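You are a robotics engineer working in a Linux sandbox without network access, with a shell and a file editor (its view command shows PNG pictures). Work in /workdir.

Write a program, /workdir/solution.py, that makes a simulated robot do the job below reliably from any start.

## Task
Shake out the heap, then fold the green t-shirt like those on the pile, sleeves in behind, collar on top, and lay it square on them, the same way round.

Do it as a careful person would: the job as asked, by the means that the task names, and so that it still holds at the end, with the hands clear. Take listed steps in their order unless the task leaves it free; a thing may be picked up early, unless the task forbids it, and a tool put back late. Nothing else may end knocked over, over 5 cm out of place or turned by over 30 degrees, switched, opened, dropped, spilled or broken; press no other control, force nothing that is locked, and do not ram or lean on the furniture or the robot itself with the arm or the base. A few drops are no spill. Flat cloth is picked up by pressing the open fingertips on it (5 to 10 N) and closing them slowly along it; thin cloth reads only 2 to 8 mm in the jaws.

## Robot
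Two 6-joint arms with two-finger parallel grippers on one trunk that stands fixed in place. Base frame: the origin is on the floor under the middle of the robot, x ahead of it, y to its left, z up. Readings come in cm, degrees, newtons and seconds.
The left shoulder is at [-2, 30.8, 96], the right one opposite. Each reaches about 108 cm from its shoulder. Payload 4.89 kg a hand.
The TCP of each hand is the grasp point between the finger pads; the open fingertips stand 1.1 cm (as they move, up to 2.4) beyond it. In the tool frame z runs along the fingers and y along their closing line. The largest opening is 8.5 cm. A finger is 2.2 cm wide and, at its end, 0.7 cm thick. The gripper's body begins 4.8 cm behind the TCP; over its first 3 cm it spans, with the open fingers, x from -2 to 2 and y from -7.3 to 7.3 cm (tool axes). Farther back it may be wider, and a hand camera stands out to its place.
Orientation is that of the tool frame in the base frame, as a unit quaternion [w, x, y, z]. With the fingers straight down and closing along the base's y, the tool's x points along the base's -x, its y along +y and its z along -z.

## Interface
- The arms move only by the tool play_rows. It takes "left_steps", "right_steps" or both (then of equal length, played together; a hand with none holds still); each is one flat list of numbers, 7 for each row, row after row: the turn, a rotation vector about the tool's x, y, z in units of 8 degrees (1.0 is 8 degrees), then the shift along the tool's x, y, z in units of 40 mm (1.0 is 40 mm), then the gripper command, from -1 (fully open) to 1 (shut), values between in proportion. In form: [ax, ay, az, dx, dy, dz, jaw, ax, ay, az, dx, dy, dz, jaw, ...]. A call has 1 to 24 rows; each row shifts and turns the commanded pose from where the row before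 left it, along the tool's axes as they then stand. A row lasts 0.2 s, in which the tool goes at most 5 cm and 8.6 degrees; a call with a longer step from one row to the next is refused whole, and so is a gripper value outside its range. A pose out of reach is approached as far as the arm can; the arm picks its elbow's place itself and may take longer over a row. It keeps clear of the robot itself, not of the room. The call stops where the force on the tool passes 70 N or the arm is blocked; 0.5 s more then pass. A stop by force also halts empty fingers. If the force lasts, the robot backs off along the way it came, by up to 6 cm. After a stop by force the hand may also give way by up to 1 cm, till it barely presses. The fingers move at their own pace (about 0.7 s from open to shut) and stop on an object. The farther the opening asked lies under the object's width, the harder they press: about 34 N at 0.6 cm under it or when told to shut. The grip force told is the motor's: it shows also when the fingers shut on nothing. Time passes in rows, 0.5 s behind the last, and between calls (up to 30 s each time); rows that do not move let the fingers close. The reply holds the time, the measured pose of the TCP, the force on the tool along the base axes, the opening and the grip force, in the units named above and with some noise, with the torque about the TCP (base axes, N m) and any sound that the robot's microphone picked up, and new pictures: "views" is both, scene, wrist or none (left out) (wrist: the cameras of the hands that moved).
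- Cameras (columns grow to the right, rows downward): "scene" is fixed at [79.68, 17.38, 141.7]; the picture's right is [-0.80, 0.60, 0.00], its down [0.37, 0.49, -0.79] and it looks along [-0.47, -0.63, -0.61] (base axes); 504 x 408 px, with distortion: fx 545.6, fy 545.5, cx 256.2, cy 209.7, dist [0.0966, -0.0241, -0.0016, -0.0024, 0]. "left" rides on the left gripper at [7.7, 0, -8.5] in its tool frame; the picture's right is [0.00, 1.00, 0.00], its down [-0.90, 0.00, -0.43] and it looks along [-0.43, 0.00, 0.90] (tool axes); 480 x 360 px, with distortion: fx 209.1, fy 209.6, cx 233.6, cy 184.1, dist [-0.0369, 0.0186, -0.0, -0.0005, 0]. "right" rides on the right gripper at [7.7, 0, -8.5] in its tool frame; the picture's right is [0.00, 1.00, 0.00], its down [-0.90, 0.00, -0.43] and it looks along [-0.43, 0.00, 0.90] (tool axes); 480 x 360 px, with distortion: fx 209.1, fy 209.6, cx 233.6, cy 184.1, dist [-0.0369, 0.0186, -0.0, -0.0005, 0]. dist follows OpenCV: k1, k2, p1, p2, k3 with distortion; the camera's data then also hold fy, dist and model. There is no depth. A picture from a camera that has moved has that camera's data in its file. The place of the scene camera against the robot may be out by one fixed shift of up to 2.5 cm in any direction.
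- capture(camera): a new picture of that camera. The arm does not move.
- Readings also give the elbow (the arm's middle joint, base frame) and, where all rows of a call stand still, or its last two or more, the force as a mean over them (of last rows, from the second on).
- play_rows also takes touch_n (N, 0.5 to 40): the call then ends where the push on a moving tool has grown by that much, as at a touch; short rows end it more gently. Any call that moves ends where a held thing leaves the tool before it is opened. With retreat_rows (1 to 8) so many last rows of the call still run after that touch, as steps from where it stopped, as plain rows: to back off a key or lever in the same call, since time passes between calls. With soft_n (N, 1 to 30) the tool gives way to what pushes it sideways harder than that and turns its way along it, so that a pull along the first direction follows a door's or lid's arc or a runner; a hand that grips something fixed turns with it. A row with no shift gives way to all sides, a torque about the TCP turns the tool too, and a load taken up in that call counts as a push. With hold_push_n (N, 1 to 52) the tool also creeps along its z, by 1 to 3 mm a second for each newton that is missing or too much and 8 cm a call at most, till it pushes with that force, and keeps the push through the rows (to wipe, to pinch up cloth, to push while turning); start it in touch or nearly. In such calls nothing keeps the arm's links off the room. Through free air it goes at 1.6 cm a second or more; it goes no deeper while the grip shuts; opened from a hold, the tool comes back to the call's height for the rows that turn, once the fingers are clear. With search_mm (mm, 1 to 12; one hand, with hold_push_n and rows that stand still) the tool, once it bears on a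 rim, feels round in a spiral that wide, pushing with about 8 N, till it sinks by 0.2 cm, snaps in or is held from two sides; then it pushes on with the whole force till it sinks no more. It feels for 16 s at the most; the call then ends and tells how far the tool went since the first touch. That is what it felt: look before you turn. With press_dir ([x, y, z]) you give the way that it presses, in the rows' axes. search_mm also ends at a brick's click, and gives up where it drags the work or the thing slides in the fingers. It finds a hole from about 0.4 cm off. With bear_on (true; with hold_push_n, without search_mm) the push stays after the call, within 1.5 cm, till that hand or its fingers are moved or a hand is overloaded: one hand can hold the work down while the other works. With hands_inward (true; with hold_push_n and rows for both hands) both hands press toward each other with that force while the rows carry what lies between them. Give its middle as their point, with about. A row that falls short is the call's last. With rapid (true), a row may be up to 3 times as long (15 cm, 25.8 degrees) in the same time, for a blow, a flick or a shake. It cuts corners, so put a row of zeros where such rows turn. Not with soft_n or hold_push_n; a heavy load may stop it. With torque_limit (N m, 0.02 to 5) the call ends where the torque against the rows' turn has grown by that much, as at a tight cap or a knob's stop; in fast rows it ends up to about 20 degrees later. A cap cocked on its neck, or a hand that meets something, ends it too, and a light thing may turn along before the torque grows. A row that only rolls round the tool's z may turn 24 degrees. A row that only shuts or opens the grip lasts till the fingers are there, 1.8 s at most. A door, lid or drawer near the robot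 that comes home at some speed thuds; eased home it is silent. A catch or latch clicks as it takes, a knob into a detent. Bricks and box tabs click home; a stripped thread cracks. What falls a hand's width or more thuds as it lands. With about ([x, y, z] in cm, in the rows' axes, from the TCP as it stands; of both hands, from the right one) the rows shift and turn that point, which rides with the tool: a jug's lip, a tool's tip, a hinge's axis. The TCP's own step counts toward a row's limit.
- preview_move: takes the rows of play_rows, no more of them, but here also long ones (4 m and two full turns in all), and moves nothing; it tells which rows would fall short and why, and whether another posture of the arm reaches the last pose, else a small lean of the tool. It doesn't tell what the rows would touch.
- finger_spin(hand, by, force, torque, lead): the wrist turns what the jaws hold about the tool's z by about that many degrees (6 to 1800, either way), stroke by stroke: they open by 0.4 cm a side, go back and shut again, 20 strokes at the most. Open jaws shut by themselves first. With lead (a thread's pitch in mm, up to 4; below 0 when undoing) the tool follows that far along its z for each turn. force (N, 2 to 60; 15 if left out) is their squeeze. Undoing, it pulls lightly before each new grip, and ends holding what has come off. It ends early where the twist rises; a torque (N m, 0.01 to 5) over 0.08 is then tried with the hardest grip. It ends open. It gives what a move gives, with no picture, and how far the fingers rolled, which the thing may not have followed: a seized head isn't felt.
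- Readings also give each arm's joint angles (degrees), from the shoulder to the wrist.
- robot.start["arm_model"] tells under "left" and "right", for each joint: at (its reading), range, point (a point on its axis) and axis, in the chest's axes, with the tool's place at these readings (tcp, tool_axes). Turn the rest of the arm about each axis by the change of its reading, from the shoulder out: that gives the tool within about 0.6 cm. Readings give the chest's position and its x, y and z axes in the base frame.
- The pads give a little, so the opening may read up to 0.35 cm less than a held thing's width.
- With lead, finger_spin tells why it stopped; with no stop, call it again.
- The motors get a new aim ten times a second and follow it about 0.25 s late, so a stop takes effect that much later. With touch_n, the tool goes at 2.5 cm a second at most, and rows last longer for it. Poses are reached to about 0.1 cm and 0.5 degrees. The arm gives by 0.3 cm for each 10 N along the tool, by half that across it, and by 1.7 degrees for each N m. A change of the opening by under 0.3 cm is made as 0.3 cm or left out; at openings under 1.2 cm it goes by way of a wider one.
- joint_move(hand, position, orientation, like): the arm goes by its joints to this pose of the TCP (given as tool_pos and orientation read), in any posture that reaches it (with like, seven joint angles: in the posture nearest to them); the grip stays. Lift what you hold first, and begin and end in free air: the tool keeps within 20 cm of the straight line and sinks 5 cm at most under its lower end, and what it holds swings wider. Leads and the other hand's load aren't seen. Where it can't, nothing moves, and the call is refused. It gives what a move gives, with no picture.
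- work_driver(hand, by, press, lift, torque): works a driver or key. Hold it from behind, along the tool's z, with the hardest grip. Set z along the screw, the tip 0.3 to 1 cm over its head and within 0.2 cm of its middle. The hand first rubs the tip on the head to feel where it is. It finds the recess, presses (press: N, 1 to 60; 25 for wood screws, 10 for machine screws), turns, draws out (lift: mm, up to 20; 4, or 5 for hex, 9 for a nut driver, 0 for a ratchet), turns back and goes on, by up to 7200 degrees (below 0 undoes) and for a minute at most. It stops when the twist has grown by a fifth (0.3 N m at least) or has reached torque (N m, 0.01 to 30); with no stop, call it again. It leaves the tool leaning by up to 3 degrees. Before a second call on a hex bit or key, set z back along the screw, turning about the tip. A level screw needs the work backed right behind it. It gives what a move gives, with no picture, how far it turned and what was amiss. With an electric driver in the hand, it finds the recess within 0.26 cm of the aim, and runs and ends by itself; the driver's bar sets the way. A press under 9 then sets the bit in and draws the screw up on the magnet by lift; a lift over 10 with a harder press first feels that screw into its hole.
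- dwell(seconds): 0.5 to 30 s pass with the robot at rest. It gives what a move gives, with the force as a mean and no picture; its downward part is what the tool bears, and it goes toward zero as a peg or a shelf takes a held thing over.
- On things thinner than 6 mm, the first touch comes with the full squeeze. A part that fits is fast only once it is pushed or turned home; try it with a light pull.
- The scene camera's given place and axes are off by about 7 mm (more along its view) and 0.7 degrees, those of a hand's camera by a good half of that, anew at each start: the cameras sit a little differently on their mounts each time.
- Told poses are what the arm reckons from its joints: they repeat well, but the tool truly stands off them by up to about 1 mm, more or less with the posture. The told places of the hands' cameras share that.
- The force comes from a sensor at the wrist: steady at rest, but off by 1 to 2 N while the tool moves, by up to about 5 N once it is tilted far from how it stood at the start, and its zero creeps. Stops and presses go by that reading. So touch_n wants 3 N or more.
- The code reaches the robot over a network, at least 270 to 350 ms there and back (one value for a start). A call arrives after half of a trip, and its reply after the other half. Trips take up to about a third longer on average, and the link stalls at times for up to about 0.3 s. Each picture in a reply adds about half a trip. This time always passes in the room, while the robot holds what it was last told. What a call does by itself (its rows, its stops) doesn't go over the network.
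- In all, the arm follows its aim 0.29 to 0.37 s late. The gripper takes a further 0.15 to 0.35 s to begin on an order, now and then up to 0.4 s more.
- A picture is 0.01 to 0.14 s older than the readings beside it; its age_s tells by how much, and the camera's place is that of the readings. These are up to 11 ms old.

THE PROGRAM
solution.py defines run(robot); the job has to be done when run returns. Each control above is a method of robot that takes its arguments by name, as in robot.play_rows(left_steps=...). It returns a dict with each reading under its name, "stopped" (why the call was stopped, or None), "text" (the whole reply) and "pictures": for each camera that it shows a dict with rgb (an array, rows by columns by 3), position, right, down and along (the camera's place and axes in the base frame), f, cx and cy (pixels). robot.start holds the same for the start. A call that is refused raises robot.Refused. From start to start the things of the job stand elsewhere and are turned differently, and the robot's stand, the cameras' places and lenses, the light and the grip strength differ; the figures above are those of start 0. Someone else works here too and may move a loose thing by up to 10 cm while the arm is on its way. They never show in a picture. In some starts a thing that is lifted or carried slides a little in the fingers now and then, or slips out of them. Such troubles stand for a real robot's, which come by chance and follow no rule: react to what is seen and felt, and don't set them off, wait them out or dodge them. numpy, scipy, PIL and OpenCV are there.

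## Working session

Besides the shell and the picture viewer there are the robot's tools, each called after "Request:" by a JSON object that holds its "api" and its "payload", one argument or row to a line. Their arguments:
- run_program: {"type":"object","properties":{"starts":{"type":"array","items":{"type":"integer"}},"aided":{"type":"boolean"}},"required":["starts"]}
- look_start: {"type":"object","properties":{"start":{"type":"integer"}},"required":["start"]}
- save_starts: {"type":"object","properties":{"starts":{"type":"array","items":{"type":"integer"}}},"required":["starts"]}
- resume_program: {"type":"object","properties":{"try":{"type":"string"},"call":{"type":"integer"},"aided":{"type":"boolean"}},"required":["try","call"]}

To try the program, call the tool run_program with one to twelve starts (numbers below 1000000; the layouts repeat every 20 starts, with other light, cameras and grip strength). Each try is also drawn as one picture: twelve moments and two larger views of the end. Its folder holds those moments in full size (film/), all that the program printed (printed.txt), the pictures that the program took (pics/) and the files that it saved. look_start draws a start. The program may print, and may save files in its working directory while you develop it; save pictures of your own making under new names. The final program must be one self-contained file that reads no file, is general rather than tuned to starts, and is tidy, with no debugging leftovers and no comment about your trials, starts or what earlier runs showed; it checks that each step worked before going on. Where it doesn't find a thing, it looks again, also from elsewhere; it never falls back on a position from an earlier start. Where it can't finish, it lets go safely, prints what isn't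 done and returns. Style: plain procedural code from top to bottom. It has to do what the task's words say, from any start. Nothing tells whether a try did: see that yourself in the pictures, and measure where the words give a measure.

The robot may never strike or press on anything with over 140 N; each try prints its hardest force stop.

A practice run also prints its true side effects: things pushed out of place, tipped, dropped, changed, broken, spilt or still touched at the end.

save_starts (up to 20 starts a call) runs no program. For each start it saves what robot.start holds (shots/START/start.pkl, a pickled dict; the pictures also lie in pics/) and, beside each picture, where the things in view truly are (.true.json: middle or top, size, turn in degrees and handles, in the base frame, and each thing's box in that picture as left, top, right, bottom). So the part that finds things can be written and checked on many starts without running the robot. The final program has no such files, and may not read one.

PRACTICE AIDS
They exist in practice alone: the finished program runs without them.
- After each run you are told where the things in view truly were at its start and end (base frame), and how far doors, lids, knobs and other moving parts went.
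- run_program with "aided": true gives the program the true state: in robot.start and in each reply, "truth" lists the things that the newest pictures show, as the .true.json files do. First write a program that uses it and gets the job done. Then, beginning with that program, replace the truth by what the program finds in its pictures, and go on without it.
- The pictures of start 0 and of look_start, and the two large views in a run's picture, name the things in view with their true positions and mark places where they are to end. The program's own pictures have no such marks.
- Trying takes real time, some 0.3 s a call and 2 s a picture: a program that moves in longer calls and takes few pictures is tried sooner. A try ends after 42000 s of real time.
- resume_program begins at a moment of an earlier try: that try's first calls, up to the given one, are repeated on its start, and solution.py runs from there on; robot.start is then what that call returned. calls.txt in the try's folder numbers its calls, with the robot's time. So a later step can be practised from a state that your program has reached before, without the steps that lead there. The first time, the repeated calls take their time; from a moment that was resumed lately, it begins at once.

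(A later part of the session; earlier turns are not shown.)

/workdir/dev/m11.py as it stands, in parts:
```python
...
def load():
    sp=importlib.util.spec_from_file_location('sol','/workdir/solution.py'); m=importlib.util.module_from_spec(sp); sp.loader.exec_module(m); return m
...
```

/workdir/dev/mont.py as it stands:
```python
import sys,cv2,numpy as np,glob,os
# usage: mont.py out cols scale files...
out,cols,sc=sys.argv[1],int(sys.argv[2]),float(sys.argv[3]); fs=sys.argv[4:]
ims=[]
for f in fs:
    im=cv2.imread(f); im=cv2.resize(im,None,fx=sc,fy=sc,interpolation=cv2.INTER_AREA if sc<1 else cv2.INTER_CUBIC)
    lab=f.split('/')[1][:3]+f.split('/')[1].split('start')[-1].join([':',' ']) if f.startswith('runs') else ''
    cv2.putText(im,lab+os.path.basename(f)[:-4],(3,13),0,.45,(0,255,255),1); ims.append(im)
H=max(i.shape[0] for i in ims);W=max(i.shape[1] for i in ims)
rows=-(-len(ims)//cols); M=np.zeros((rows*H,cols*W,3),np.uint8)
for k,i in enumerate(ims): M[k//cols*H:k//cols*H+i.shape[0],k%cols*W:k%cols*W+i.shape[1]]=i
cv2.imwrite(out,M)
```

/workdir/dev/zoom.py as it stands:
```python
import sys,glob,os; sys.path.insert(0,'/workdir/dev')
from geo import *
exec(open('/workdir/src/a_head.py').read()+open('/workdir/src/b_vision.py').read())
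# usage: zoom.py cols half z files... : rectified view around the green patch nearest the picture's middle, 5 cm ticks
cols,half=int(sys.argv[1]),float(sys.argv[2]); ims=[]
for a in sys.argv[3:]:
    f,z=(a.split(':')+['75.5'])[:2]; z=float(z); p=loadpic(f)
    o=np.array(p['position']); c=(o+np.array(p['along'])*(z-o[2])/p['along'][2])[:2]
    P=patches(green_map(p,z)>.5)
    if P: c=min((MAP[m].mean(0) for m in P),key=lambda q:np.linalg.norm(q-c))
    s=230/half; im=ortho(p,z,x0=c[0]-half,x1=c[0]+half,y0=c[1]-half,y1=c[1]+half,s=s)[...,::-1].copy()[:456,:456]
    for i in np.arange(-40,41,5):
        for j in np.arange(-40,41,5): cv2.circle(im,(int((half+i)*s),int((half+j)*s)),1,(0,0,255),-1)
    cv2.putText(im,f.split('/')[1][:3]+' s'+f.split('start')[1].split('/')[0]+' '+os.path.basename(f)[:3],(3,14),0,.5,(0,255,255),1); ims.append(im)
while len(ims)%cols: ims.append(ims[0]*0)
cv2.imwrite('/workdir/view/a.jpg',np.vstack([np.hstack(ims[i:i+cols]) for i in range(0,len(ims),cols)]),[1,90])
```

View /workdir/view/b.jpg

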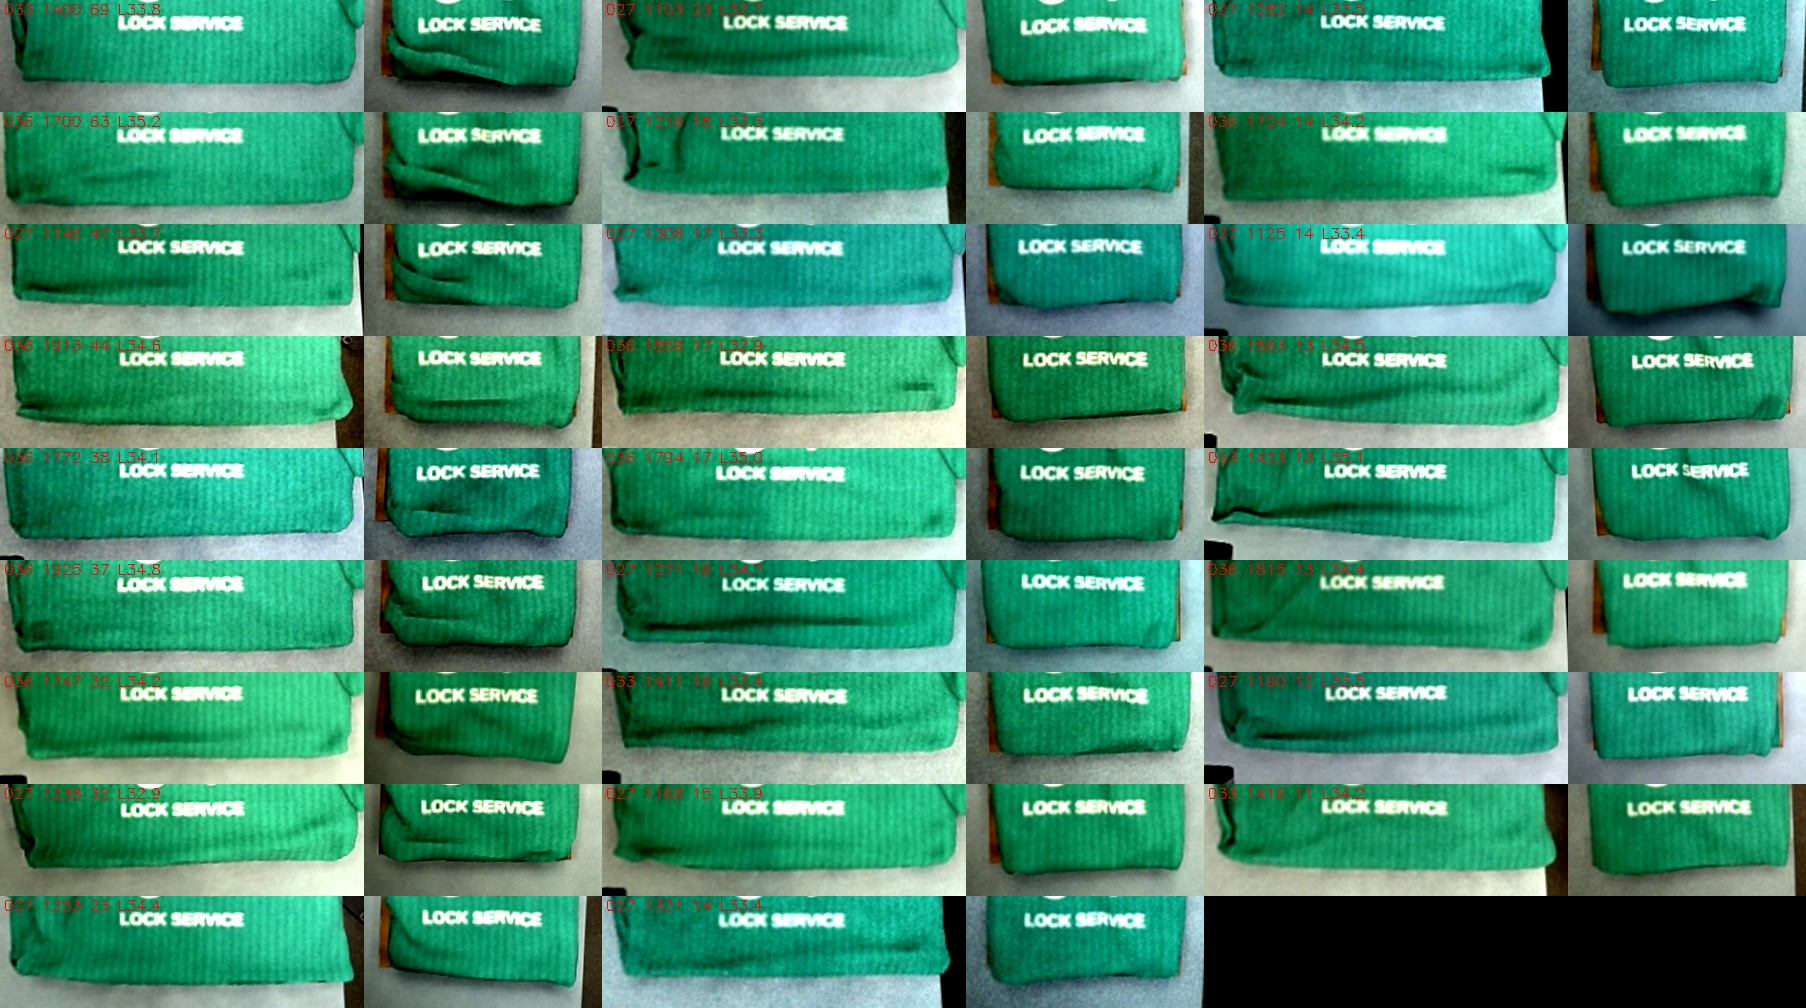

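```bash
cd /workdir && cat dev/stk.py; python3 - <<'E'
import glob,json
for d in ['runs/033_start1400','runs/033_start1416']+sorted(glob.glob('runs/025_*'))[:1]+sorted(glob.glob('runs/023_*'))[:1]+sorted(glob.glob('runs/021_*'))[:1]:
    print(d,[(f.split('/')[-1][:-5],round(json.load(open(f))['position'][2]-74)) for f in sorted(glob.glob(d+'/pics/*.json')) if 'true' not in f][-16:])
E
grep -A22 HALF runs/033_start1400/log.txt | cut -c1-330; grep -B3 -A4 '^over' runs/033_start1416/log.txt | cut -c1-330
```

```text
import sys,glob,os,json
top=[];side=[]
for d in sys.argv[1:]:
    fs=[f for f in sorted(glob.glob(d+'/pics/*_left.json')) if 'true' not in f]; H=[json.load(open(f))['position'][2]-74 for f in fs]
    for k in range(len(fs)-1):
        if abs(H[k]-56)<.6 and abs(H[k+1]-28)<.6: top.append(fs[k][:-4]+'png:80.5'); side.append(fs[k+1][:-4]+'png')
os.system('python3 dev/zoom.py 4 24 '+' '.join(top)); os.system('python3 dev/mont.py view/b.jpg 4 1 '+' '.join(side))
runs/033_start1400 [('052_left', 63), ('055_left', 40), ('066_right', 35), ('068_right', 35), ('071_right', 35), ('082_left', 58), ('099_left', 66), ('108_scene', 60), ('117_left', 56), ('119_left', 54), ('126_left', 54), ('135_scene', 60), ('144_left', 56), ('146_left', 28), ('155_left', 54), ('164_left', 54)]
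runs/033_start1416 [('043_left', 40), ('057_right', 34), ('059_right', 35), ('062_right', 35), ('073_left', 58), ('091_left', 66), ('101_scene', 74), ('110_left', 56), ('113_left', 54), ('120_left', 54), ('129_scene', 74), ('138_left', 56), ('140_left', 28), ('148_left', 54), ('155_left', 54), ('162_left', 54)]
runs/025_start704 []
runs/023_start404 []
runs/021_start100 []
HALF [(np.float64(-33.87114117349158), np.float64(-2.258431216461823)), (np.float64(-33.833094265844785), np.float64(0.008274294981588473)), (np.float64(-33.87478138530511), np.float64(0.0653446564517886)), (np.float64(-33.601172608150456), np.float64(-0.22580003900317305)), (np.float64(-33.464368219573124), np.float64(-2.117575
  pile {'middle': array([51.18, 60.8 ]), 'angle': -88.9, 'size': array([34.61, 27.6 ]), 'fullness': 0.98} (array([51.36, 43.3 ]), np.float64(-89.28841230596723)) (np.float64(0.925), np.float64(0.275), np.float32(57.102367)) ([51.8, 59.9, 77.8], -89.0)
PUSH from [ 51.18  60.8  -88.9 ] to [ 52.   43.8 -90. ] via [ 52.   43.8 -90. ]
down t 275.5 | l [50.37, 84.07, 75.33] F[0.4, 0.2, 0.3] gap 8.5 g 0.0 j -147.9 | r [48.28, -60.26, 116.07] F[0.0, 0.2, 0.1] gap 8.5 g 0.0 j -40.7
pushed t 279.1 | l [51.82, 63.8, 75.33] F[-0.4, 5.0, 0.8] gap 8.5 g 0.1 j -133.9 | r [48.28, -60.24, 116.08] F[0.2, 0.5, 0.3] gap 8.5 g 0.0 j -40.7
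  pile {'middle': array([52.58, 44.98]), 'angle': -88.59, 'size': array([34.55, 27.6 ]), 'fullness': 0.99} (array([53.06, 27.5 ]), np.float64(-88.54578931882777)) (np.float64(0.95), np.float64(0.3), np.float32(57.424385)) ([53.1, 44.1, 77.8], -89.0)
pinched t 299.1 | l [41.53, 19.93, 76.95] F[0.8, -0.8, 6.2] gap 0.7 g 16.8 j -81.2 | r [39.34, -7.6, 76.86] F[0.3, 1.0, 7.8] gap 0.66 g 17.4 j -55.6
over t 309.5 | l [41.06, 53.46, 136.26] F[0.4, -1.0, -1.1] gap 0.66 g 15.6 j -130.2 | r [44.71, 25.49, 133.3] F[-0.9, 0.1, -0.1] gap 0.66 g 17.9 j -49.6
   T over own [[43.4, 29.9, 93.0], [44.6, 27.2, 125.6], [39.6, 36.4, 114.7], [43.6, 39.4, 86.8]] neck [47.4, 23.6, 120.2] open 0.07 top 136.7 corners [[36.0, 52.8, 128.3], [44.1, 23.3, 131.4], [49.0, 21.6, 127.8], [47.9, 54.7, 102.7]]
laid t 322.5 | l [41.46, 59.71, 83.11] F[0.9, -1.3, 0.8] gap 0.66 g 15.7 j -141.6 | r [42.28, 31.09, 83.03] F[-0.5, 1.0, 0.8] gap 0.66 g 17.8 j -39.1
   T stacked own [[53.1, 31.1, 79.0], [47.2, 31.9, 79.0], [55.8, 40.2, 79.7], [47.3, 40.7, 78.9]] neck [53.4, 27.8, 79.0] open 0.27 top 84.9 corners [[40.4, 60.9, 82.0], [39.5, 28.7, 80.2], [67.5, 29.6, 79.9], [63.8, 58.5, 82.4]]
STACK (array([52.84, 27.76]), np.float64(-88.44048061368179)) (np.float64(1.0), np.float64(0.325), np.float32(52.561623)) ([53.1, 44.1, 77.8], -89.0)
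   neck [-0.08 -0.16] turn 0.15 out [-0.03 -0.63] [ 1.12 -0.03] rough 11.69
PUSH from [ 52.58  44.98 -88.59] to [49.36 28.79 12.12] via [ 51 -10 -50]
down t 350.9 | l [55.06, 68.35, 75.4] F[0.1, -0.3, 0.6] gap 8.5 g 0.1 j -134.4 | r [48.03, -60.26, 115.88] F[0.1, 0.3, 0.1] gap 8.46 g 0.0 j -40.5
pushed t 359.9 | l [40.57, 7.05, 75.53] F[-2.0, 4.5, 0.6] gap 8.5 g 0.2 j -22.0 | r [48.02, -60.26, 115.88] F[0.0, 0.4, -0.3] gap 8.46 g 0.1 j -40.5
  pile {'middle': array([52.62, -7.64]), 'angle': -48.54, 'size': array([35.69, 29.34]), 'fullness': 0.97} (array([ 63.93, -20.35]), np.float64(-48.85183243887613)) (np.float64(0.975), np.float64(0.425), np.float32(59.021736)) ([53.5, -7.9, 77.8], -49.0)
PUSH from [ 52.62  -7.64 -48.54] to [49.36 28.79 12.12] via [49.36 28.79 12.12]
down t 373.3 | l [46.5, -30.56, 75.27] F[0.2, 0.2, 0.7] gap 8.5 g 0.0 j 96.0 | r [48.03, -60.25, 115.88] F[-0.2, 0.1, -0.2] gap 8.46 g 0.1 j -40.5
pushed t 382.4 | l [65.75, 15.57, 75.41] F[2.8, -4.1, 0.7] gap 8.5 g 0.1 j 117.9 | r [48.04, -60.25, 115.88] F[0.4, 0.6, -0.3] gap 8.46 g 0.1 j -40.5
  pile {'middle': array([49.2 , 28.73]), 'angle': 13.35, 'size': array([35.7 , 29.38]), 'fullness': 0.97} (array([65.84, 32.73]), np.float64(13.223706816207027)) (np.float64(0.975), np.float64(0.225), np.float32(57.902985)) ([50.0, 29.1, 77.8], 13.0)
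END t 392.3 | l [48.03, 62.06, 115.96] F[0.1, -0.8, 0.2] gap 8.5 g 0.0 j -42.6 | r [48.04, -60.27, 115.87] F[0.2, 0.0, 0.0] gap 8.46 g 0.1 j -40.5
pushed t 259.7 | l [55.33, 63.89, 75.25] F[-0.4, 8.0, 3.6] gap 8.53 g 0.2 j -131.7 | r [47.83, -34.85, 116.08] F[0.2, -0.5, -0.9] gap 8.53 g 0.1 j -8.3
  pile {'middle': array([55.11, 45.06]), 'angle': -89.29, 'size': array([34.76, 27.74]), 'fullness': 0.99} (array([55.46, 27.58]), np.float64(-89.23075346355776)) (np.float64(0.975), np.float64(0.225), np.float32(60.82788)) ([55.2, 44.2, 77.8], -89.0)
pinched t 279.4 | l [48.4, 19.91, 76.81] F[1.1, -1.0, 6.8] gap 0.63 g 22.9 j -83.5 | r [46.11, -7.14, 76.88] F[0.4, 1.8, 6.8] gap 0.71 g 17.8 j -58.8
over t 289.9 | l [44.07, 53.87, 136.14] F[0.0, -0.3, -0.7] gap 0.61 g 22.4 j -128.6 | r [47.16, 26.2, 133.26] F[-0.8, 1.6, 0.1] gap 0.67 g 16.5 j -49.8
   T over own [[44.5, 28.5, 94.2], [46.3, 31.0, 129.4], [41.8, 36.1, 114.2], [47.7, 38.0, 86.7]] neck [46.8, 23.6, 121.0] open 0.07 top 136.6 corners [[39.6, 52.4, 128.8], [46.3, 22.1, 113.5], [51.7, 22.8, 127.2], [46.8, 57.8, 101.6]]
laid t 300.2 | l [44.19, 59.97, 83.07] F[0.5, 0.2, -0.3] gap 0.61 g 22.4 j -139.9 | r [44.47, 32.04, 83.16] F[0.1, 0.5, 0.0] gap 0.67 g 16.2 j -39.1
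   T stacked own [[56.2, 30.5, 79.0], [45.9, 36.1, 80.4], [59.1, 40.3, 79.9], [51.2, 39.1, 78.9]] neck [54.5, 27.3, 79.0] open 0.29 top 82.7 corners [[41.9, 61.2, 81.4], [41.6, 28.5, 81.1], [70.4, 29.3, 80.5], [68.4, 61.0, 80.3]]
STACK (array([54.46, 27.81]), np.float64(-92.30008693540537)) (np.float64(1.0), np.float64(0.225), np.float32(55.37092)) ([55.2, 44.2, 77.8], -89.0)
```

```bash
cd /workdir && cat > dev/v19.py <<'E'
import sys,re,ast,numpy as np
np.set_printoptions(precision=1,suppress=True,linewidth=220,sign=' ')
for d in sys.argv[1:]:
    try: L=open(d+'/log.txt').read().replace('np.float64','').split('\n')
    except: continue
    for i,l in enumerate(L):
        if l.startswith('   T stacked'):
            try:
                j=max(k for k in range(i) if L[k].startswith('over t')); h=max(k for k in range(i) if L[k].startswith('HALF')); pn=[k for k in range(h,j) if L[k].startswith('pinched')]
                hands=lambda s:[np.array(ast.literal_eval(x)) for x in re.findall(r'\| [lr] (\[.*?\])',s)]
                lp,rp=hands(L[j]); t=L[j+1]
                u=(lp-rp)[:2]; 
                pl=ast.literal_eval(re.findall(r'\(\[.*?\], -?[\d.]+\)$',L[i+1].split(') (')[-1].join(['(','']))[0]); a=np.radians(pl[1]+180); F=np.array([[np.sin(a),-np.cos(a),0],[np.cos(a),np.sin(a),0],[0,0,1]])
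                if 'corners' in t:
                    C=np.array(ast.literal_eval(t.split('corners ')[1])); C=(C-lp)@F.T; c=C[np.argmax(C[:,1]+.3*C[:,0])]; nk=(np.array(ast.literal_eval(re.findall(r'neck (\[.*?\])',t)[0]))-rp)@F.T
                else: c=nk=None
                top=float(re.findall(r'top ([\d.]+)',l)[0]); rough=re.findall(r'rough ([\d.]+)',L[i+2]) 
                lens=np.array([-x[0] for x in ast.literal_eval(re.findall(r'\[.*?\]',L[h])[0])])
                print('%-15s'%d[5:],'top',top,'rough',rough,'corner',c,'neck',nk,'L',lens,'gaps',re.findall(r'gap ([\d.]+) g ([\d.]+)',L[j]),len(pn))
            except Exception as e: print(d,'err',repr(e), re.findall(r'top ([\d.]+)',l))
E
python3 dev/v19.py runs/016_* runs/020_* runs/021_* runs/023_* runs/025_* runs/033_* | sed "s/'//g"
```

```text
016_start20     top 82.3 rough [0.69] corner [  5.    1.6 -33.9] neck [  2.7  -3.  -13.2] L [ 34.2  34.5  34.8  34.7  34.8] gaps [(0.67, 12.7), (0.67, 16.0)] 1
016_start21     top 83.1 rough [0.31] corner [  4.3   0.6 -36.7] neck [  2.2  -4.3 -11.4] L [ 34.1  33.9  34.   34.5  34.6] gaps [(0.44, 24.3), (0.72, 13.2)] 3
016_start26     top 83.2 rough [] corner [  5.7  -0.2 -34.4] neck [  3.   -2.9 -10.4] L [ 34.   34.5  35.1  34.6  34.3] gaps [(0.57, 3.8), (0.49, 33.2)] 2
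016_start28     top 83.2 rough [0.0] corner [  4.1   0.5 -35.4] neck [ -0.9  -2.8 -11.6] L [ 34.1  34.1  33.9  33.5  33.3] gaps [(0.51, 30.2), (0.68, 8.9)] 3
016_start29     top 84.0 rough [] corner [ 0.6  1.7 -4.1] neck [ -0.3  -1.8 -13.4] L [ 34.6  35.   35.2  34.7  34.4] gaps [(0.72, 9.9), (0.76, 17.8)] 2
016_start31     top 84.5 rough [2.81] corner [  5.    0.1 -33. ] neck [ -1.2  -1.3 -11.5] L [ 34.6  35.   35.1  35.1  34.7] gaps [(0.7, 11.7), (0.61, 9.2)] 1
016_start32     top 83.2 rough [0.0] corner [  3.    0.3 -37.5] neck [  0.7  -4.  -12. ] L [ 34.4  34.6  34.7  34.3  34.1] gaps [(0.44, 42.7), (0.48, 42.5)] 2
016_start33     top 83.1 rough [0.0] corner [  3.9   1.1 -35.5] neck [  3.5  -2.1 -11.8] L [ 34.1  34.   33.9  33.7  33.4] gaps [(0.48, 42.2), (0.6, 26.0)] 1
016_start34     top 84.6 rough [1.62] corner [  6.2   0.2 -35.1] neck [ -0.2  -1.8 -13.6] L [ 34.6  34.7  34.7  34.6  34.2] gaps [(0.53, 25.9), (0.49, 35.4)] 1
016_start36     top 82.7 rough [] corner [ 0.3  1.7 -1.6] neck [ 1.2 -1.5 -6.9] L [ 33.8  33.5  33.1  33.1  33.2] gaps [(0.68, 7.8), (0.6, 19.2)] 3
016_start39     top 84.5 rough [1.31] corner [  6.4  -0.1 -33.9] neck [ -2.3  -1.4 -12.3] L [ 34.5  34.7  34.6  34.   33.4] gaps [(0.64, 14.2), (0.52, 22.9)] 1
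020_start10009  top 83.4 rough [4.19] corner [  5.9   3.4 -36. ] neck [  1.4  -0.  -12.3] L [ 33.1  33.2  33.4  33.3  33.3] gaps [(0.63, 13.3), (0.76, 13.9)] 1
020_start1002   top 82.8 rough [0.12] corner [  3.5   5.7 -34.3] neck [  1.4  -0.8 -12.7] L [ 33.1  32.9  32.7  32.4  31.8] gaps [(0.67, 11.4), (0.7, 17.7)] 1
020_start11016  top 83.1 rough [0.06] corner [  3.8   7.5 -34.1] neck [  2.   -1.1 -12.3] L [ 34.   33.9  33.7  33.4  33.1] gaps [(0.67, 21.1), (0.67, 11.1)] 1
020_start12011  top 84.6 rough [12.38] corner [  3.3   2.6 -34.2] neck [  3.5  -1.  -12.4] L [ 34.5  34.6  34.8  34.   33.3] gaps [(0.55, 31.4), (0.53, 27.6)] 1
020_start2004   top 84.1 rough [5.62] corner [  4.6   6.4 -34.8] neck [  1.2  -0.5 -12.7] L [ 32.9  33.3  33.4  33.1  32.9] gaps [(0.65, 19.7), (0.79, 16.9)] 1
020_start3005   top 82.7 rough [0.0] corner [  3.7   4.  -35.3] neck [  1.5  -2.  -13.4] L [ 34.8  34.7  34.6  34.4  34.1] gaps [(0.75, 15.1), (0.8, 9.2)] 1
020_start4007   top 84.3 rough [16.31] corner [  4.7   4.6 -33.9] neck [  0.9   0.3 -12.6] L [ 33.1  33.   33.3  33.2  33. ] gaps [(0.72, 8.5), (0.64, 20.4)] 1
020_start5010   top 83.8 rough [0.38] corner [ -0.5   5.5 -34.1] neck [  1.4   0.  -12.5] L [ 33.4  33.2  33.3  33.   32.7] gaps [(0.77, 20.9), (0.64, 17.8)] 1
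020_start6015   top 84.5 rough [15.5] corner [  4.8   3.2 -33.6] neck [  1.8  -0.8 -12.7] L [ 33.4  33.6  33.6  33.4  33.1] gaps [(0.65, 26.0), (0.65, 19.4)] 1
020_start7018   top 83.1 rough [0.12] corner [  1.8   7.6 -35. ] neck [  1.6  -0.6 -12.9] L [ 33.4  33.7  33.7  33.5  33. ] gaps [(0.68, 15.2), (0.71, 15.4)] 1
020_start8003   top 84.3 rough [0.44] corner [  5.    4.6 -32.7] neck [  1.5   0.1 -11.8] L [ 32.6  33.   33.3  33.2  32.9] gaps [(0.55, 21.6), (0.47, 28.0)] 1
020_start9006   top 84.0 rough [1.94] corner [  5.3   4.1 -33.7] neck [  1.   -1.  -12.8] L [ 32.4  32.9  33.1  32.9  32.9] gaps [(0.59, 8.8), (0.65, 31.7)] 1
023_start404    top 82.6 rough [0.06] corner [  4.8   2.1 -35.6] neck [  1.5  -1.7 -12.3] L [ 33.5  33.4  33.4  33.2  33. ] gaps [(0.68, 13.1), (0.64, 14.9)] 1
023_start420    top 82.6 rough [0.06] corner [  3.3   3.2 -34.3] neck [  2.1  -2.2 -11.9] L [ 33.8  33.8  33.8  33.9  33.6] gaps [(0.75, 24.3), (0.67, 20.4)] 1
023_start443    top 83.7 rough [4.12] corner [  3.9   2.  -36.4] neck [ -0.9  -1.4 -13.1] L [ 35.5  35.3  35.1  34.3  33.9] gaps [(0.65, 28.8), (0.72, 13.8)] 1
023_start473    top 83.1 rough [0.12] corner [  4.8   1.8 -33.6] neck [  1.3  -2.7 -11.9] L [ 33.7  33.9  33.7  33.7  33.7] gaps [(0.65, 21.6), (0.73, 11.6)] 1
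023_start570    top 83.3 rough [2.56] corner [  6.8   5.  -36.2] neck [  0.7   0.2 -11.7] L [ 33.4  33.6  33.7  34.2  34. ] gaps [(0.7, 21.5), (0.47, 17.6)] 1
023_start622    top 83.0 rough [0.12] corner [  4.4   2.7 -34.7] neck [  0.6  -1.2 -12.2] L [ 32.6  32.8  33.3  33.4  33.2] gaps [(0.68, 14.8), (0.65, 15.4)] 1
025_start704    top 83.4 rough [0.0] corner [  5.6   3.4 -35. ] neck [  1.3  -2.5 -12. ] L [ 34.1  33.9  33.9  33.8  33.3] gaps [(0.72, 20.0), (0.65, 25.5)] 1
025_start720    top 83.1 rough [0.88] corner [  4.7   1.9 -33.3] neck [  0.1  -1.  -12.4] L [ 33.5  33.6  33.9  33.9  33.8] gaps [(0.72, 6.2), (0.64, 12.4)] 1
025_start789    top 83.9 rough [1.38] corner [  6.    1.4 -34.1] neck [  2.1  -1.5 -13.7] L [ 32.3  32.6  32.9  33.   32.2] gaps [(0.49, 28.0), (0.68, 12.7)] 1
025_start816    top 83.4 rough [0.38] corner [  6.    2.6 -34.1] neck [  1.3  -2.  -11.9] L [ 33.7  33.9  34.   33.8  33.4] gaps [(0.63, 25.7), (0.48, 38.6)] 1
025_start816    top 83.5 rough [0.06] corner [  3.2   5.2 -35.5] neck [  0.1  -1.6 -11.8] L [ 34.4  34.2  34.4  34.2  34. ] gaps [(0.67, 30.8), (0.48, 38.6)] 1
025_start846    top 84.2 rough [0.12] corner [  6.    1.6 -33.7] neck [  0.9  -1.2 -12.8] L [ 33.5  33.5  33.5  33.7  33.6] gaps [(0.72, 30.9), (0.64, 11.2)] 1
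025_start885    top 84.0 rough [7.25] corner [  4.9   3.6 -36.3] neck [  2.4  -2.3 -13.4] L [ 34.4  34.2  34.2  34.   34.2] gaps [(0.65, 29.3), (0.59, 21.1)] 1
025_start911    top 83.1 rough [3.88] corner [  5.4   0.3 -35.1] neck [  0.   -3.5 -12.7] L [ 35.3  35.1  34.4  33.4  32.9] gaps [(0.59, 19.4), (0.65, 15.1)] 1
025_start922    top 82.5 rough [0.0] corner [  2.1   3.6 -35. ] neck [  0.6  -1.8 -12. ] L [ 33.2  33.   32.8  32.7  32.4] gaps [(0.64, 25.6), (0.68, 19.0)] 1
033_start1400   top 84.9 rough [11.69] corner [  6.9   1.1 -33.6] neck [  2.7  -1.9 -13.1] L [ 33.9  33.8  33.9  33.6  33.5] gaps [(0.66, 15.6), (0.66, 17.9)] 1
033_start1411   top 83.3 rough [0.88] corner [  5.    2.8 -35.1] neck [  2.4  -1.2 -11.6] L [ 33.4  33.4  33.3  32.9  32.4] gaps [(0.72, 18.6), (0.64, 21.5)] 1
033_start1416   top 82.7 rough [0.0] corner [  2.8   3.9 -34.5] neck [ -0.4  -2.6 -12.3] L [ 34.2  34.2  34.2  33.8  33.4] gaps [(0.61, 22.4), (0.67, 16.5)] 1
033_start1423   top 82.8 rough [4.31] corner [  2.5   2.4 -37.3] neck [  1.7  -3.4 -11.5] L [ 35.5  35.1  34.3  33.3  32.9] gaps [(0.76, 11.6), (0.6, 12.1)] 1
033_start1457   top 83.7 rough [3.31] corner [  7.2  -0.6 -37.9] neck [  1.9  -2.3 -11.3] L [ 32.9  32.   32.6  32.5  32.3] gaps [(0.29, 30.2), (0.6, 11.6)] 2
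```

```bash
cd /workdir && for d in $(ls -d runs/016_*|tail -1) runs/017* runs/018* runs/019* $(ls -d runs/020_*|tail -1) $(ls -d runs/027_*|tail -1) runs/028* runs/029* runs/03[012]* $(ls -d runs/033_*|tail -1) $(ls -d runs/034_*|tail -1) runs/035* $(ls -d runs/036_*|tail -1); do echo "$d $(stat -c %y $d/solution.py | cut -c6-19) $(stat -c %y $d/calls.txt | cut -c6-19) $(head -1 $d/calls.txt | cut -c1-60) | $(tail -1 $d/calls.txt)"; done; tail -c 900 dev/x_base.py; grep '   R' runs/017*/log.txt runs/018*/log.txt runs/019*/log.txt | cut -c1-200; nproc; sed -n 95,150p runs/036_start1700/calls.txt | tr '\n' ';'; df -h /workdir | tail -1
```

```text
runs/016_start39 01-01 17:49:39 01-01 00:00:00 1 2.7 s play_rows | 129 401.6 s play_rows
runs/017_start29 01-01 21:35:26 01-01 00:00:00 1 3.2 s play_rows | 164 406.7 s capture
runs/018_start29 01-01 23:09:59 01-01 00:00:00 1 3.2 s play_rows | 137 385.0 s capture
runs/019_start29 01-01 23:22:16 01-01 00:00:00 1 3.2 s play_rows | 132 382.0 s capture
runs/020_start9006 01-01 23:44:46 01-01 00:00:00 1 3.0 s play_rows | 128 402.2 s play_rows
runs/027_start1321 01-03 07:08:22 01-01 00:00:00 1 3.6 s play_rows | 116 355.8 s play_rows
runs/028_start1103 01-03 09:44:38 01-01 00:00:00 1 2.8 s play_rows | 103 316.9 s capture
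runs/029_start1103 01-03 10:25:05 01-01 00:00:00 1 2.8 s play_rows | 104 316.9 s preview_move
runs/030_start1125 01-03 10:29:11 01-01 00:00:00 1 3.6 s play_rows | 42 17.9 s preview_move
runs/031_start1103 01-03 10:30:09 01-01 00:00:00 1 2.8 s play_rows | 106 324.5 s play_rows
runs/032_start17    | 
runs/033_start1537 01-03 10:45:52 01-01 00:00:00 1 3.9 s play_rows | 133 414.8 s play_rows
runs/034_start1657 01-03 12:55:09 01-01 00:00:00 1 3.0 s play_rows | 114 360.7 s play_rows
runs/035_start1677 01-03 19:53:19 01-01 00:00:00 1 3.2 s play_rows | 32 79.1 s play_rows
runs/036_start1925 01-03 19:59:28 01-01 00:00:00 1 3.9 s play_rows | 116 354.0 s play_rows
ases(picture,z))>0.07)&(depth_in(found[0])>2.5)).sum()*CELL**2
    log('STACK neck',front and (front[0]-pile['middle'])@frame(pile['angle'])-(room['size'][0]/2,0),now.get('share'),'out',local.min(axis=0)+room['size']/2,local.max(axis=0)-room['size']/2,'rough',rough)
def slant(out,height,tilt,back=False,leans=(15,15)):
    """hands as if the cloth stood up from a crease that is askew by the tilt; right hand lower"""
    t=np.radians(tilt); n=np.array([-np.cos(t) if back else np.cos(t),np.sin(t)]); F=np.column_stack([G['across'],toward(G['last'])]); Q={}
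    for hand in HANDS:
        z=height+SIDE[hand]*G['half']*np.sin(t); flat=np.array([out+height*n[0],SIDE[hand]*G['half']])
        Q[hand]=point(G['edge']+F@(flat-z*n),G['base']+z)
    mid,ang,half=line_between(Q['left'],Q['right'])
    return {hand:place(hand,xy,Q[hand][2],*st) for hand,(xy,*st) in ends_of(mid,ang,half,leans).items()}
runs/017_start29/log.txt:   R over H2 [ 0.1 -0.3 40.9] S2 [ 1.7 -5.3 47.1] neck [-0.3  1.7 13.4] fwd [ 7.2  0.9 26. ]
runs/017_start29/log.txt:   R at 10 46 H2 [-0.3 -0.8 41.7] S2 [ 0.2 -4.9 45.4] neck [-1.3  2.8 13.8] fwd [4.5 4.  6.2]
runs/017_start29/log.txt:   R at 20 36 H2 [-8.9 -0.7 35.2] S2 [-9.8 -4.8 35.3] neck [-0.4  2.8 14.2] fwd [4.6 3.9 6.7]
runs/017_start29/log.txt:   R at 29 27 H2 [-18.3  -0.8  26. ] S2 [-19.   -4.9  26.1] neck [ 2.   3.  14.2] fwd [3.9 5.7 7.7]
runs/017_start29/log.txt:   R at 21 26 H2 [-10.3  -0.7  25. ] S2 [-11.   -4.8  25.1] neck [ 2.2  2.8 14.9] fwd [ 8.7 -0.7 24.7]
runs/017_start29/log.txt:   R at 13 16 H2 [-2.4 -0.8 15.2] S2 [-3.2 -4.8 15.3] neck [ 7.3  3.2 12.5] fwd [14.3  3.1 16.7]
runs/017_start29/log.txt:   R at 6 8 H2 [ 4.5 -0.8  7.2] S2 [ 3.7 -4.9  7.3] neck [11.9  3.3  7.1] fwd [20.   3.9  7.2]
runs/017_start29/log.txt:   R again H2 [-1.4 -0.1 40.8] S2 [ 0.9 -4.5 47. ] neck [-0.   2.9 13.6] fwd [5.5 3.5 5.5]
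runs/017_start29/log.txt:   R tw+25 H2 [-1.9 -0.2 41.2] S2 [ 1.  -4.4 47.3] neck [ 2.2  3.7 13.2] fwd [6.5 3.8 6.5]
runs/017_start29/log.txt:   R tw-25 H2 [-0.6 -0.5 41.2] S2 [ 2.  -3.9 47.2] neck [-2.3  2.  13.7] fwd [  5.1 -25.7  37.4]
runs/017_start29/log.txt:   R tw0 H2 [-1.4 -0.4 41.1] S2 [ 1.5 -4.1 47.2] neck [-0.5  3.3 13.4] fwd [5.2 4.1 5.2]
runs/017_start29/log.txt:   R pitch+ H2 [-0.1 -0.3 41.5] S2 [ 2.9 -3.3 47.5] neck [ 1.   4.8 13.3] fwd [  4.8 -25.6  37.7]
runs/017_start29/log.txt:   R p0 H2 [-1.3 -0.7 41.3] S2 [ 1.4 -4.2 47.3] neck [-0.5  3.1 13.6] fwd [5.4 3.8 5.4]
runs/017_start29/log.txt:   R tilt20 H2 [ 5.9 -2.1 40.6] S2 [ 3.1 -4.2 46.9] neck [ 1.1  3.1 13.2] fwd [4.8 4.8 6.6]
runs/017_start29/log.txt:   R level H2 [ 0.4 -1.  41.4] S2 [ 2.7 -4.5 47.5] neck [-0.1  3.5 13.6] fwd [5.3 4.  5.1]
runs/017_start29/log.txt:   R wide H2 [-0.4 -1.8 41.5] S2 [ 1.9 -4.9 47.5] neck [-0.7  3.5 13.6] fwd [4.9 4.1 5.3]
runs/017_start29/log.txt:   R w0 H2 [-0.  -1.2 41.5] S2 [ 2.6 -4.3 47.5] neck [-0.5  3.5 13.6] fwd [5.2 4.  5.1]
runs/018_start29/log.txt:   R over H2 [ 0.1 -0.3 40.9] S2 [ 1.7 -5.3 47.1] neck [-0.3  1.7 13.4] fwd [ 7.2  0.9 26. ]
runs/018_start29/log.txt:   R tilt-7 H2 [-1.8 -5.4 41.3] S2 [ 1.2 -9.8 47.2] neck [-0.7  3.  13.7] fwd [5.1 3.7 5.9]
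runs/018_start29/log.txt:   R tilt-14 H2 [ -0.7 -10.8  40.5] S2 [  3.9 -15.1  45.8] neck [-1.2  2.7 13.9] fwd [4.7 3.5 6.6]
runs/018_start29/log.txt:   R level H2 [ 0.3 -0.8 41.2] S2 [ 2.1 -5.8 47.3] neck [-0.4  3.2 13.4] fwd [5.4 3.8 5.3]
runs/018_start29/log.txt:   R lean40 H2 [-0.2  0.1 40.7] S2 [ 1.7 -4.6 47. ] neck [-1.7  1.8 13.2] fwd [4.6 3.3 5.6]
runs/018_start29/log.txt:   R lean-10 H2 [ 0.3 -0.  41.6] S2 [ 3.3 -3.9 47.7] neck [-0.2  4.2 13.3] fwd [5.5 4.8 4.9]
runs/018_start29/log.txt:   R touch H2 [-3.9 -1.2 39.2] S2 [-9.2 -6.6 39.3] neck [-0.1  3.3 13.4] fwd [5.5 3.7 5.5]
runs/018_start29/log.txt:   R turn H2 [-17.2 -10.   26. ] S2 [-22.3 -15.5  26.1] neck [ 1.8  1.4 14.9] fwd [3.6 5.4 8.2]
runs/018_start29/log.txt:   R down H2 [11.2 -8.1  3.7] S2 [  6.3 -13.6   3.8] neck [12.3  3.7  3.7] fwd [ 24.6 -28.6   1.2]
runs/019_start29/log.txt:   R tilted H2 [-2.7 -8.9 41.2] S2 [ -0.4 -14.9  46.7] neck [ 0.3  4.  14.8] fwd [2.8 6.8 7.9]
runs/019_start29/log.txt:   R 36 H2 [-12.7  -6.7  32.5] S2 [-17.2 -11.7  32.6] neck [ 1.1  3.9 14.5] fwd [3.1 6.4 7.9]
runs/019_start29/log.txt:   R 30 H2 [-18.8  -5.3  26.4] S2 [-23.3 -10.4  26.5] neck [ 2.9  3.4 14.4] fwd [4.1 6.1 7.8]
runs/019_start29/log.txt:   R turn H2 [-19.1   0.2  26. ] S2 [-23.7  -4.8  26.1] neck [ 5.2  4.3 12.9] fwd [5.4 6.7 5.4]
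runs/019_start29/log.txt:   R back H2 [-11.1   0.4  25. ] S2 [-15.7  -4.8  25.1] neck [ 6.3  4.1 12.8] fwd [10.4  5.3 19. ]
runs/019_start29/log.txt:   R down H2 [9.6 0.6 3.7] S2 [ 4.9 -4.8  3.7] neck [10.9  6.9  3.6] fwd [25.4  6.5  3. ]
2
95 277.2 s play_rows;96 282.0 s play_rows;97 290.1 s play_rows;98 293.5 s play_rows;99 298.4 s play_rows;100 300.3 s dwell;101 305.1 s play_rows;102 306.7 s play_rows;103 311.1 s play_rows;104 313.5 s play_rows;105 315.4 s play_rows;106 321.1 s play_rows;107 324.8 s play_rows;108 325.1 s capture;109 330.2 s play_rows;110 334.0 s play_rows;111 339.8 s play_rows;112 342.6 s play_rows;113 345.2 s play_rows;114 345.6 s capture;115 351.4 s play_rows;116 355.2 s play_rows;117 360.9 s play_rows;118 364.2 s play_rows;119 367.0 s play_rows;120 367.2 s capture;121 372.0 s play_rows;122 375.8 s play_rows;123 381.6 s play_rows;124 385.1 s play_rows;125 387.2 s play_rows;126 387.5 s capture;127 390.6 s play_rows;/dev/vda        252G  2.0G   80G   3% /stat: cannot statx 'runs/032_start17/solution.py': No such file or directory
stat: cannot statx 'runs/032_start17/calls.txt': No such file or directory
head: cannot open 'runs/032_start17/calls.txt' for reading: No such file or directory
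tail: cannot open 'runs/032_start17/calls.txt' for reading: No such file or directory
```

```bash
cd /workdir && python3 dev/mont.py view/b.jpg 3 1.25 runs/033_start1400/pics/135_scene.png runs/033_start1416/pics/129_scene.png $(ls runs/033_start1411/pics/*_scene.png | tail -1) runs/033_start1400/pics/146_left.png runs/033_start1416/pics/140_left.png runs/033_start1400/pics/144_left.png; cat runs/033_start1400/pics/135_scene.true.json | head -c 1500; ls runs/025_start885 runs/020_start4007 runs/020_start4007/film
```

```text
runs/020_start4007:
calls.txt
film.png
log.txt
printed.txt
solution.py

runs/025_start885:
calls.txt
film.png
log.txt
printed.txt
solution.pycat: runs/033_start1400/pics/135_scene.true.json: No such file or directory
ls: cannot access 'runs/020_start4007/film': No such file or directory
```

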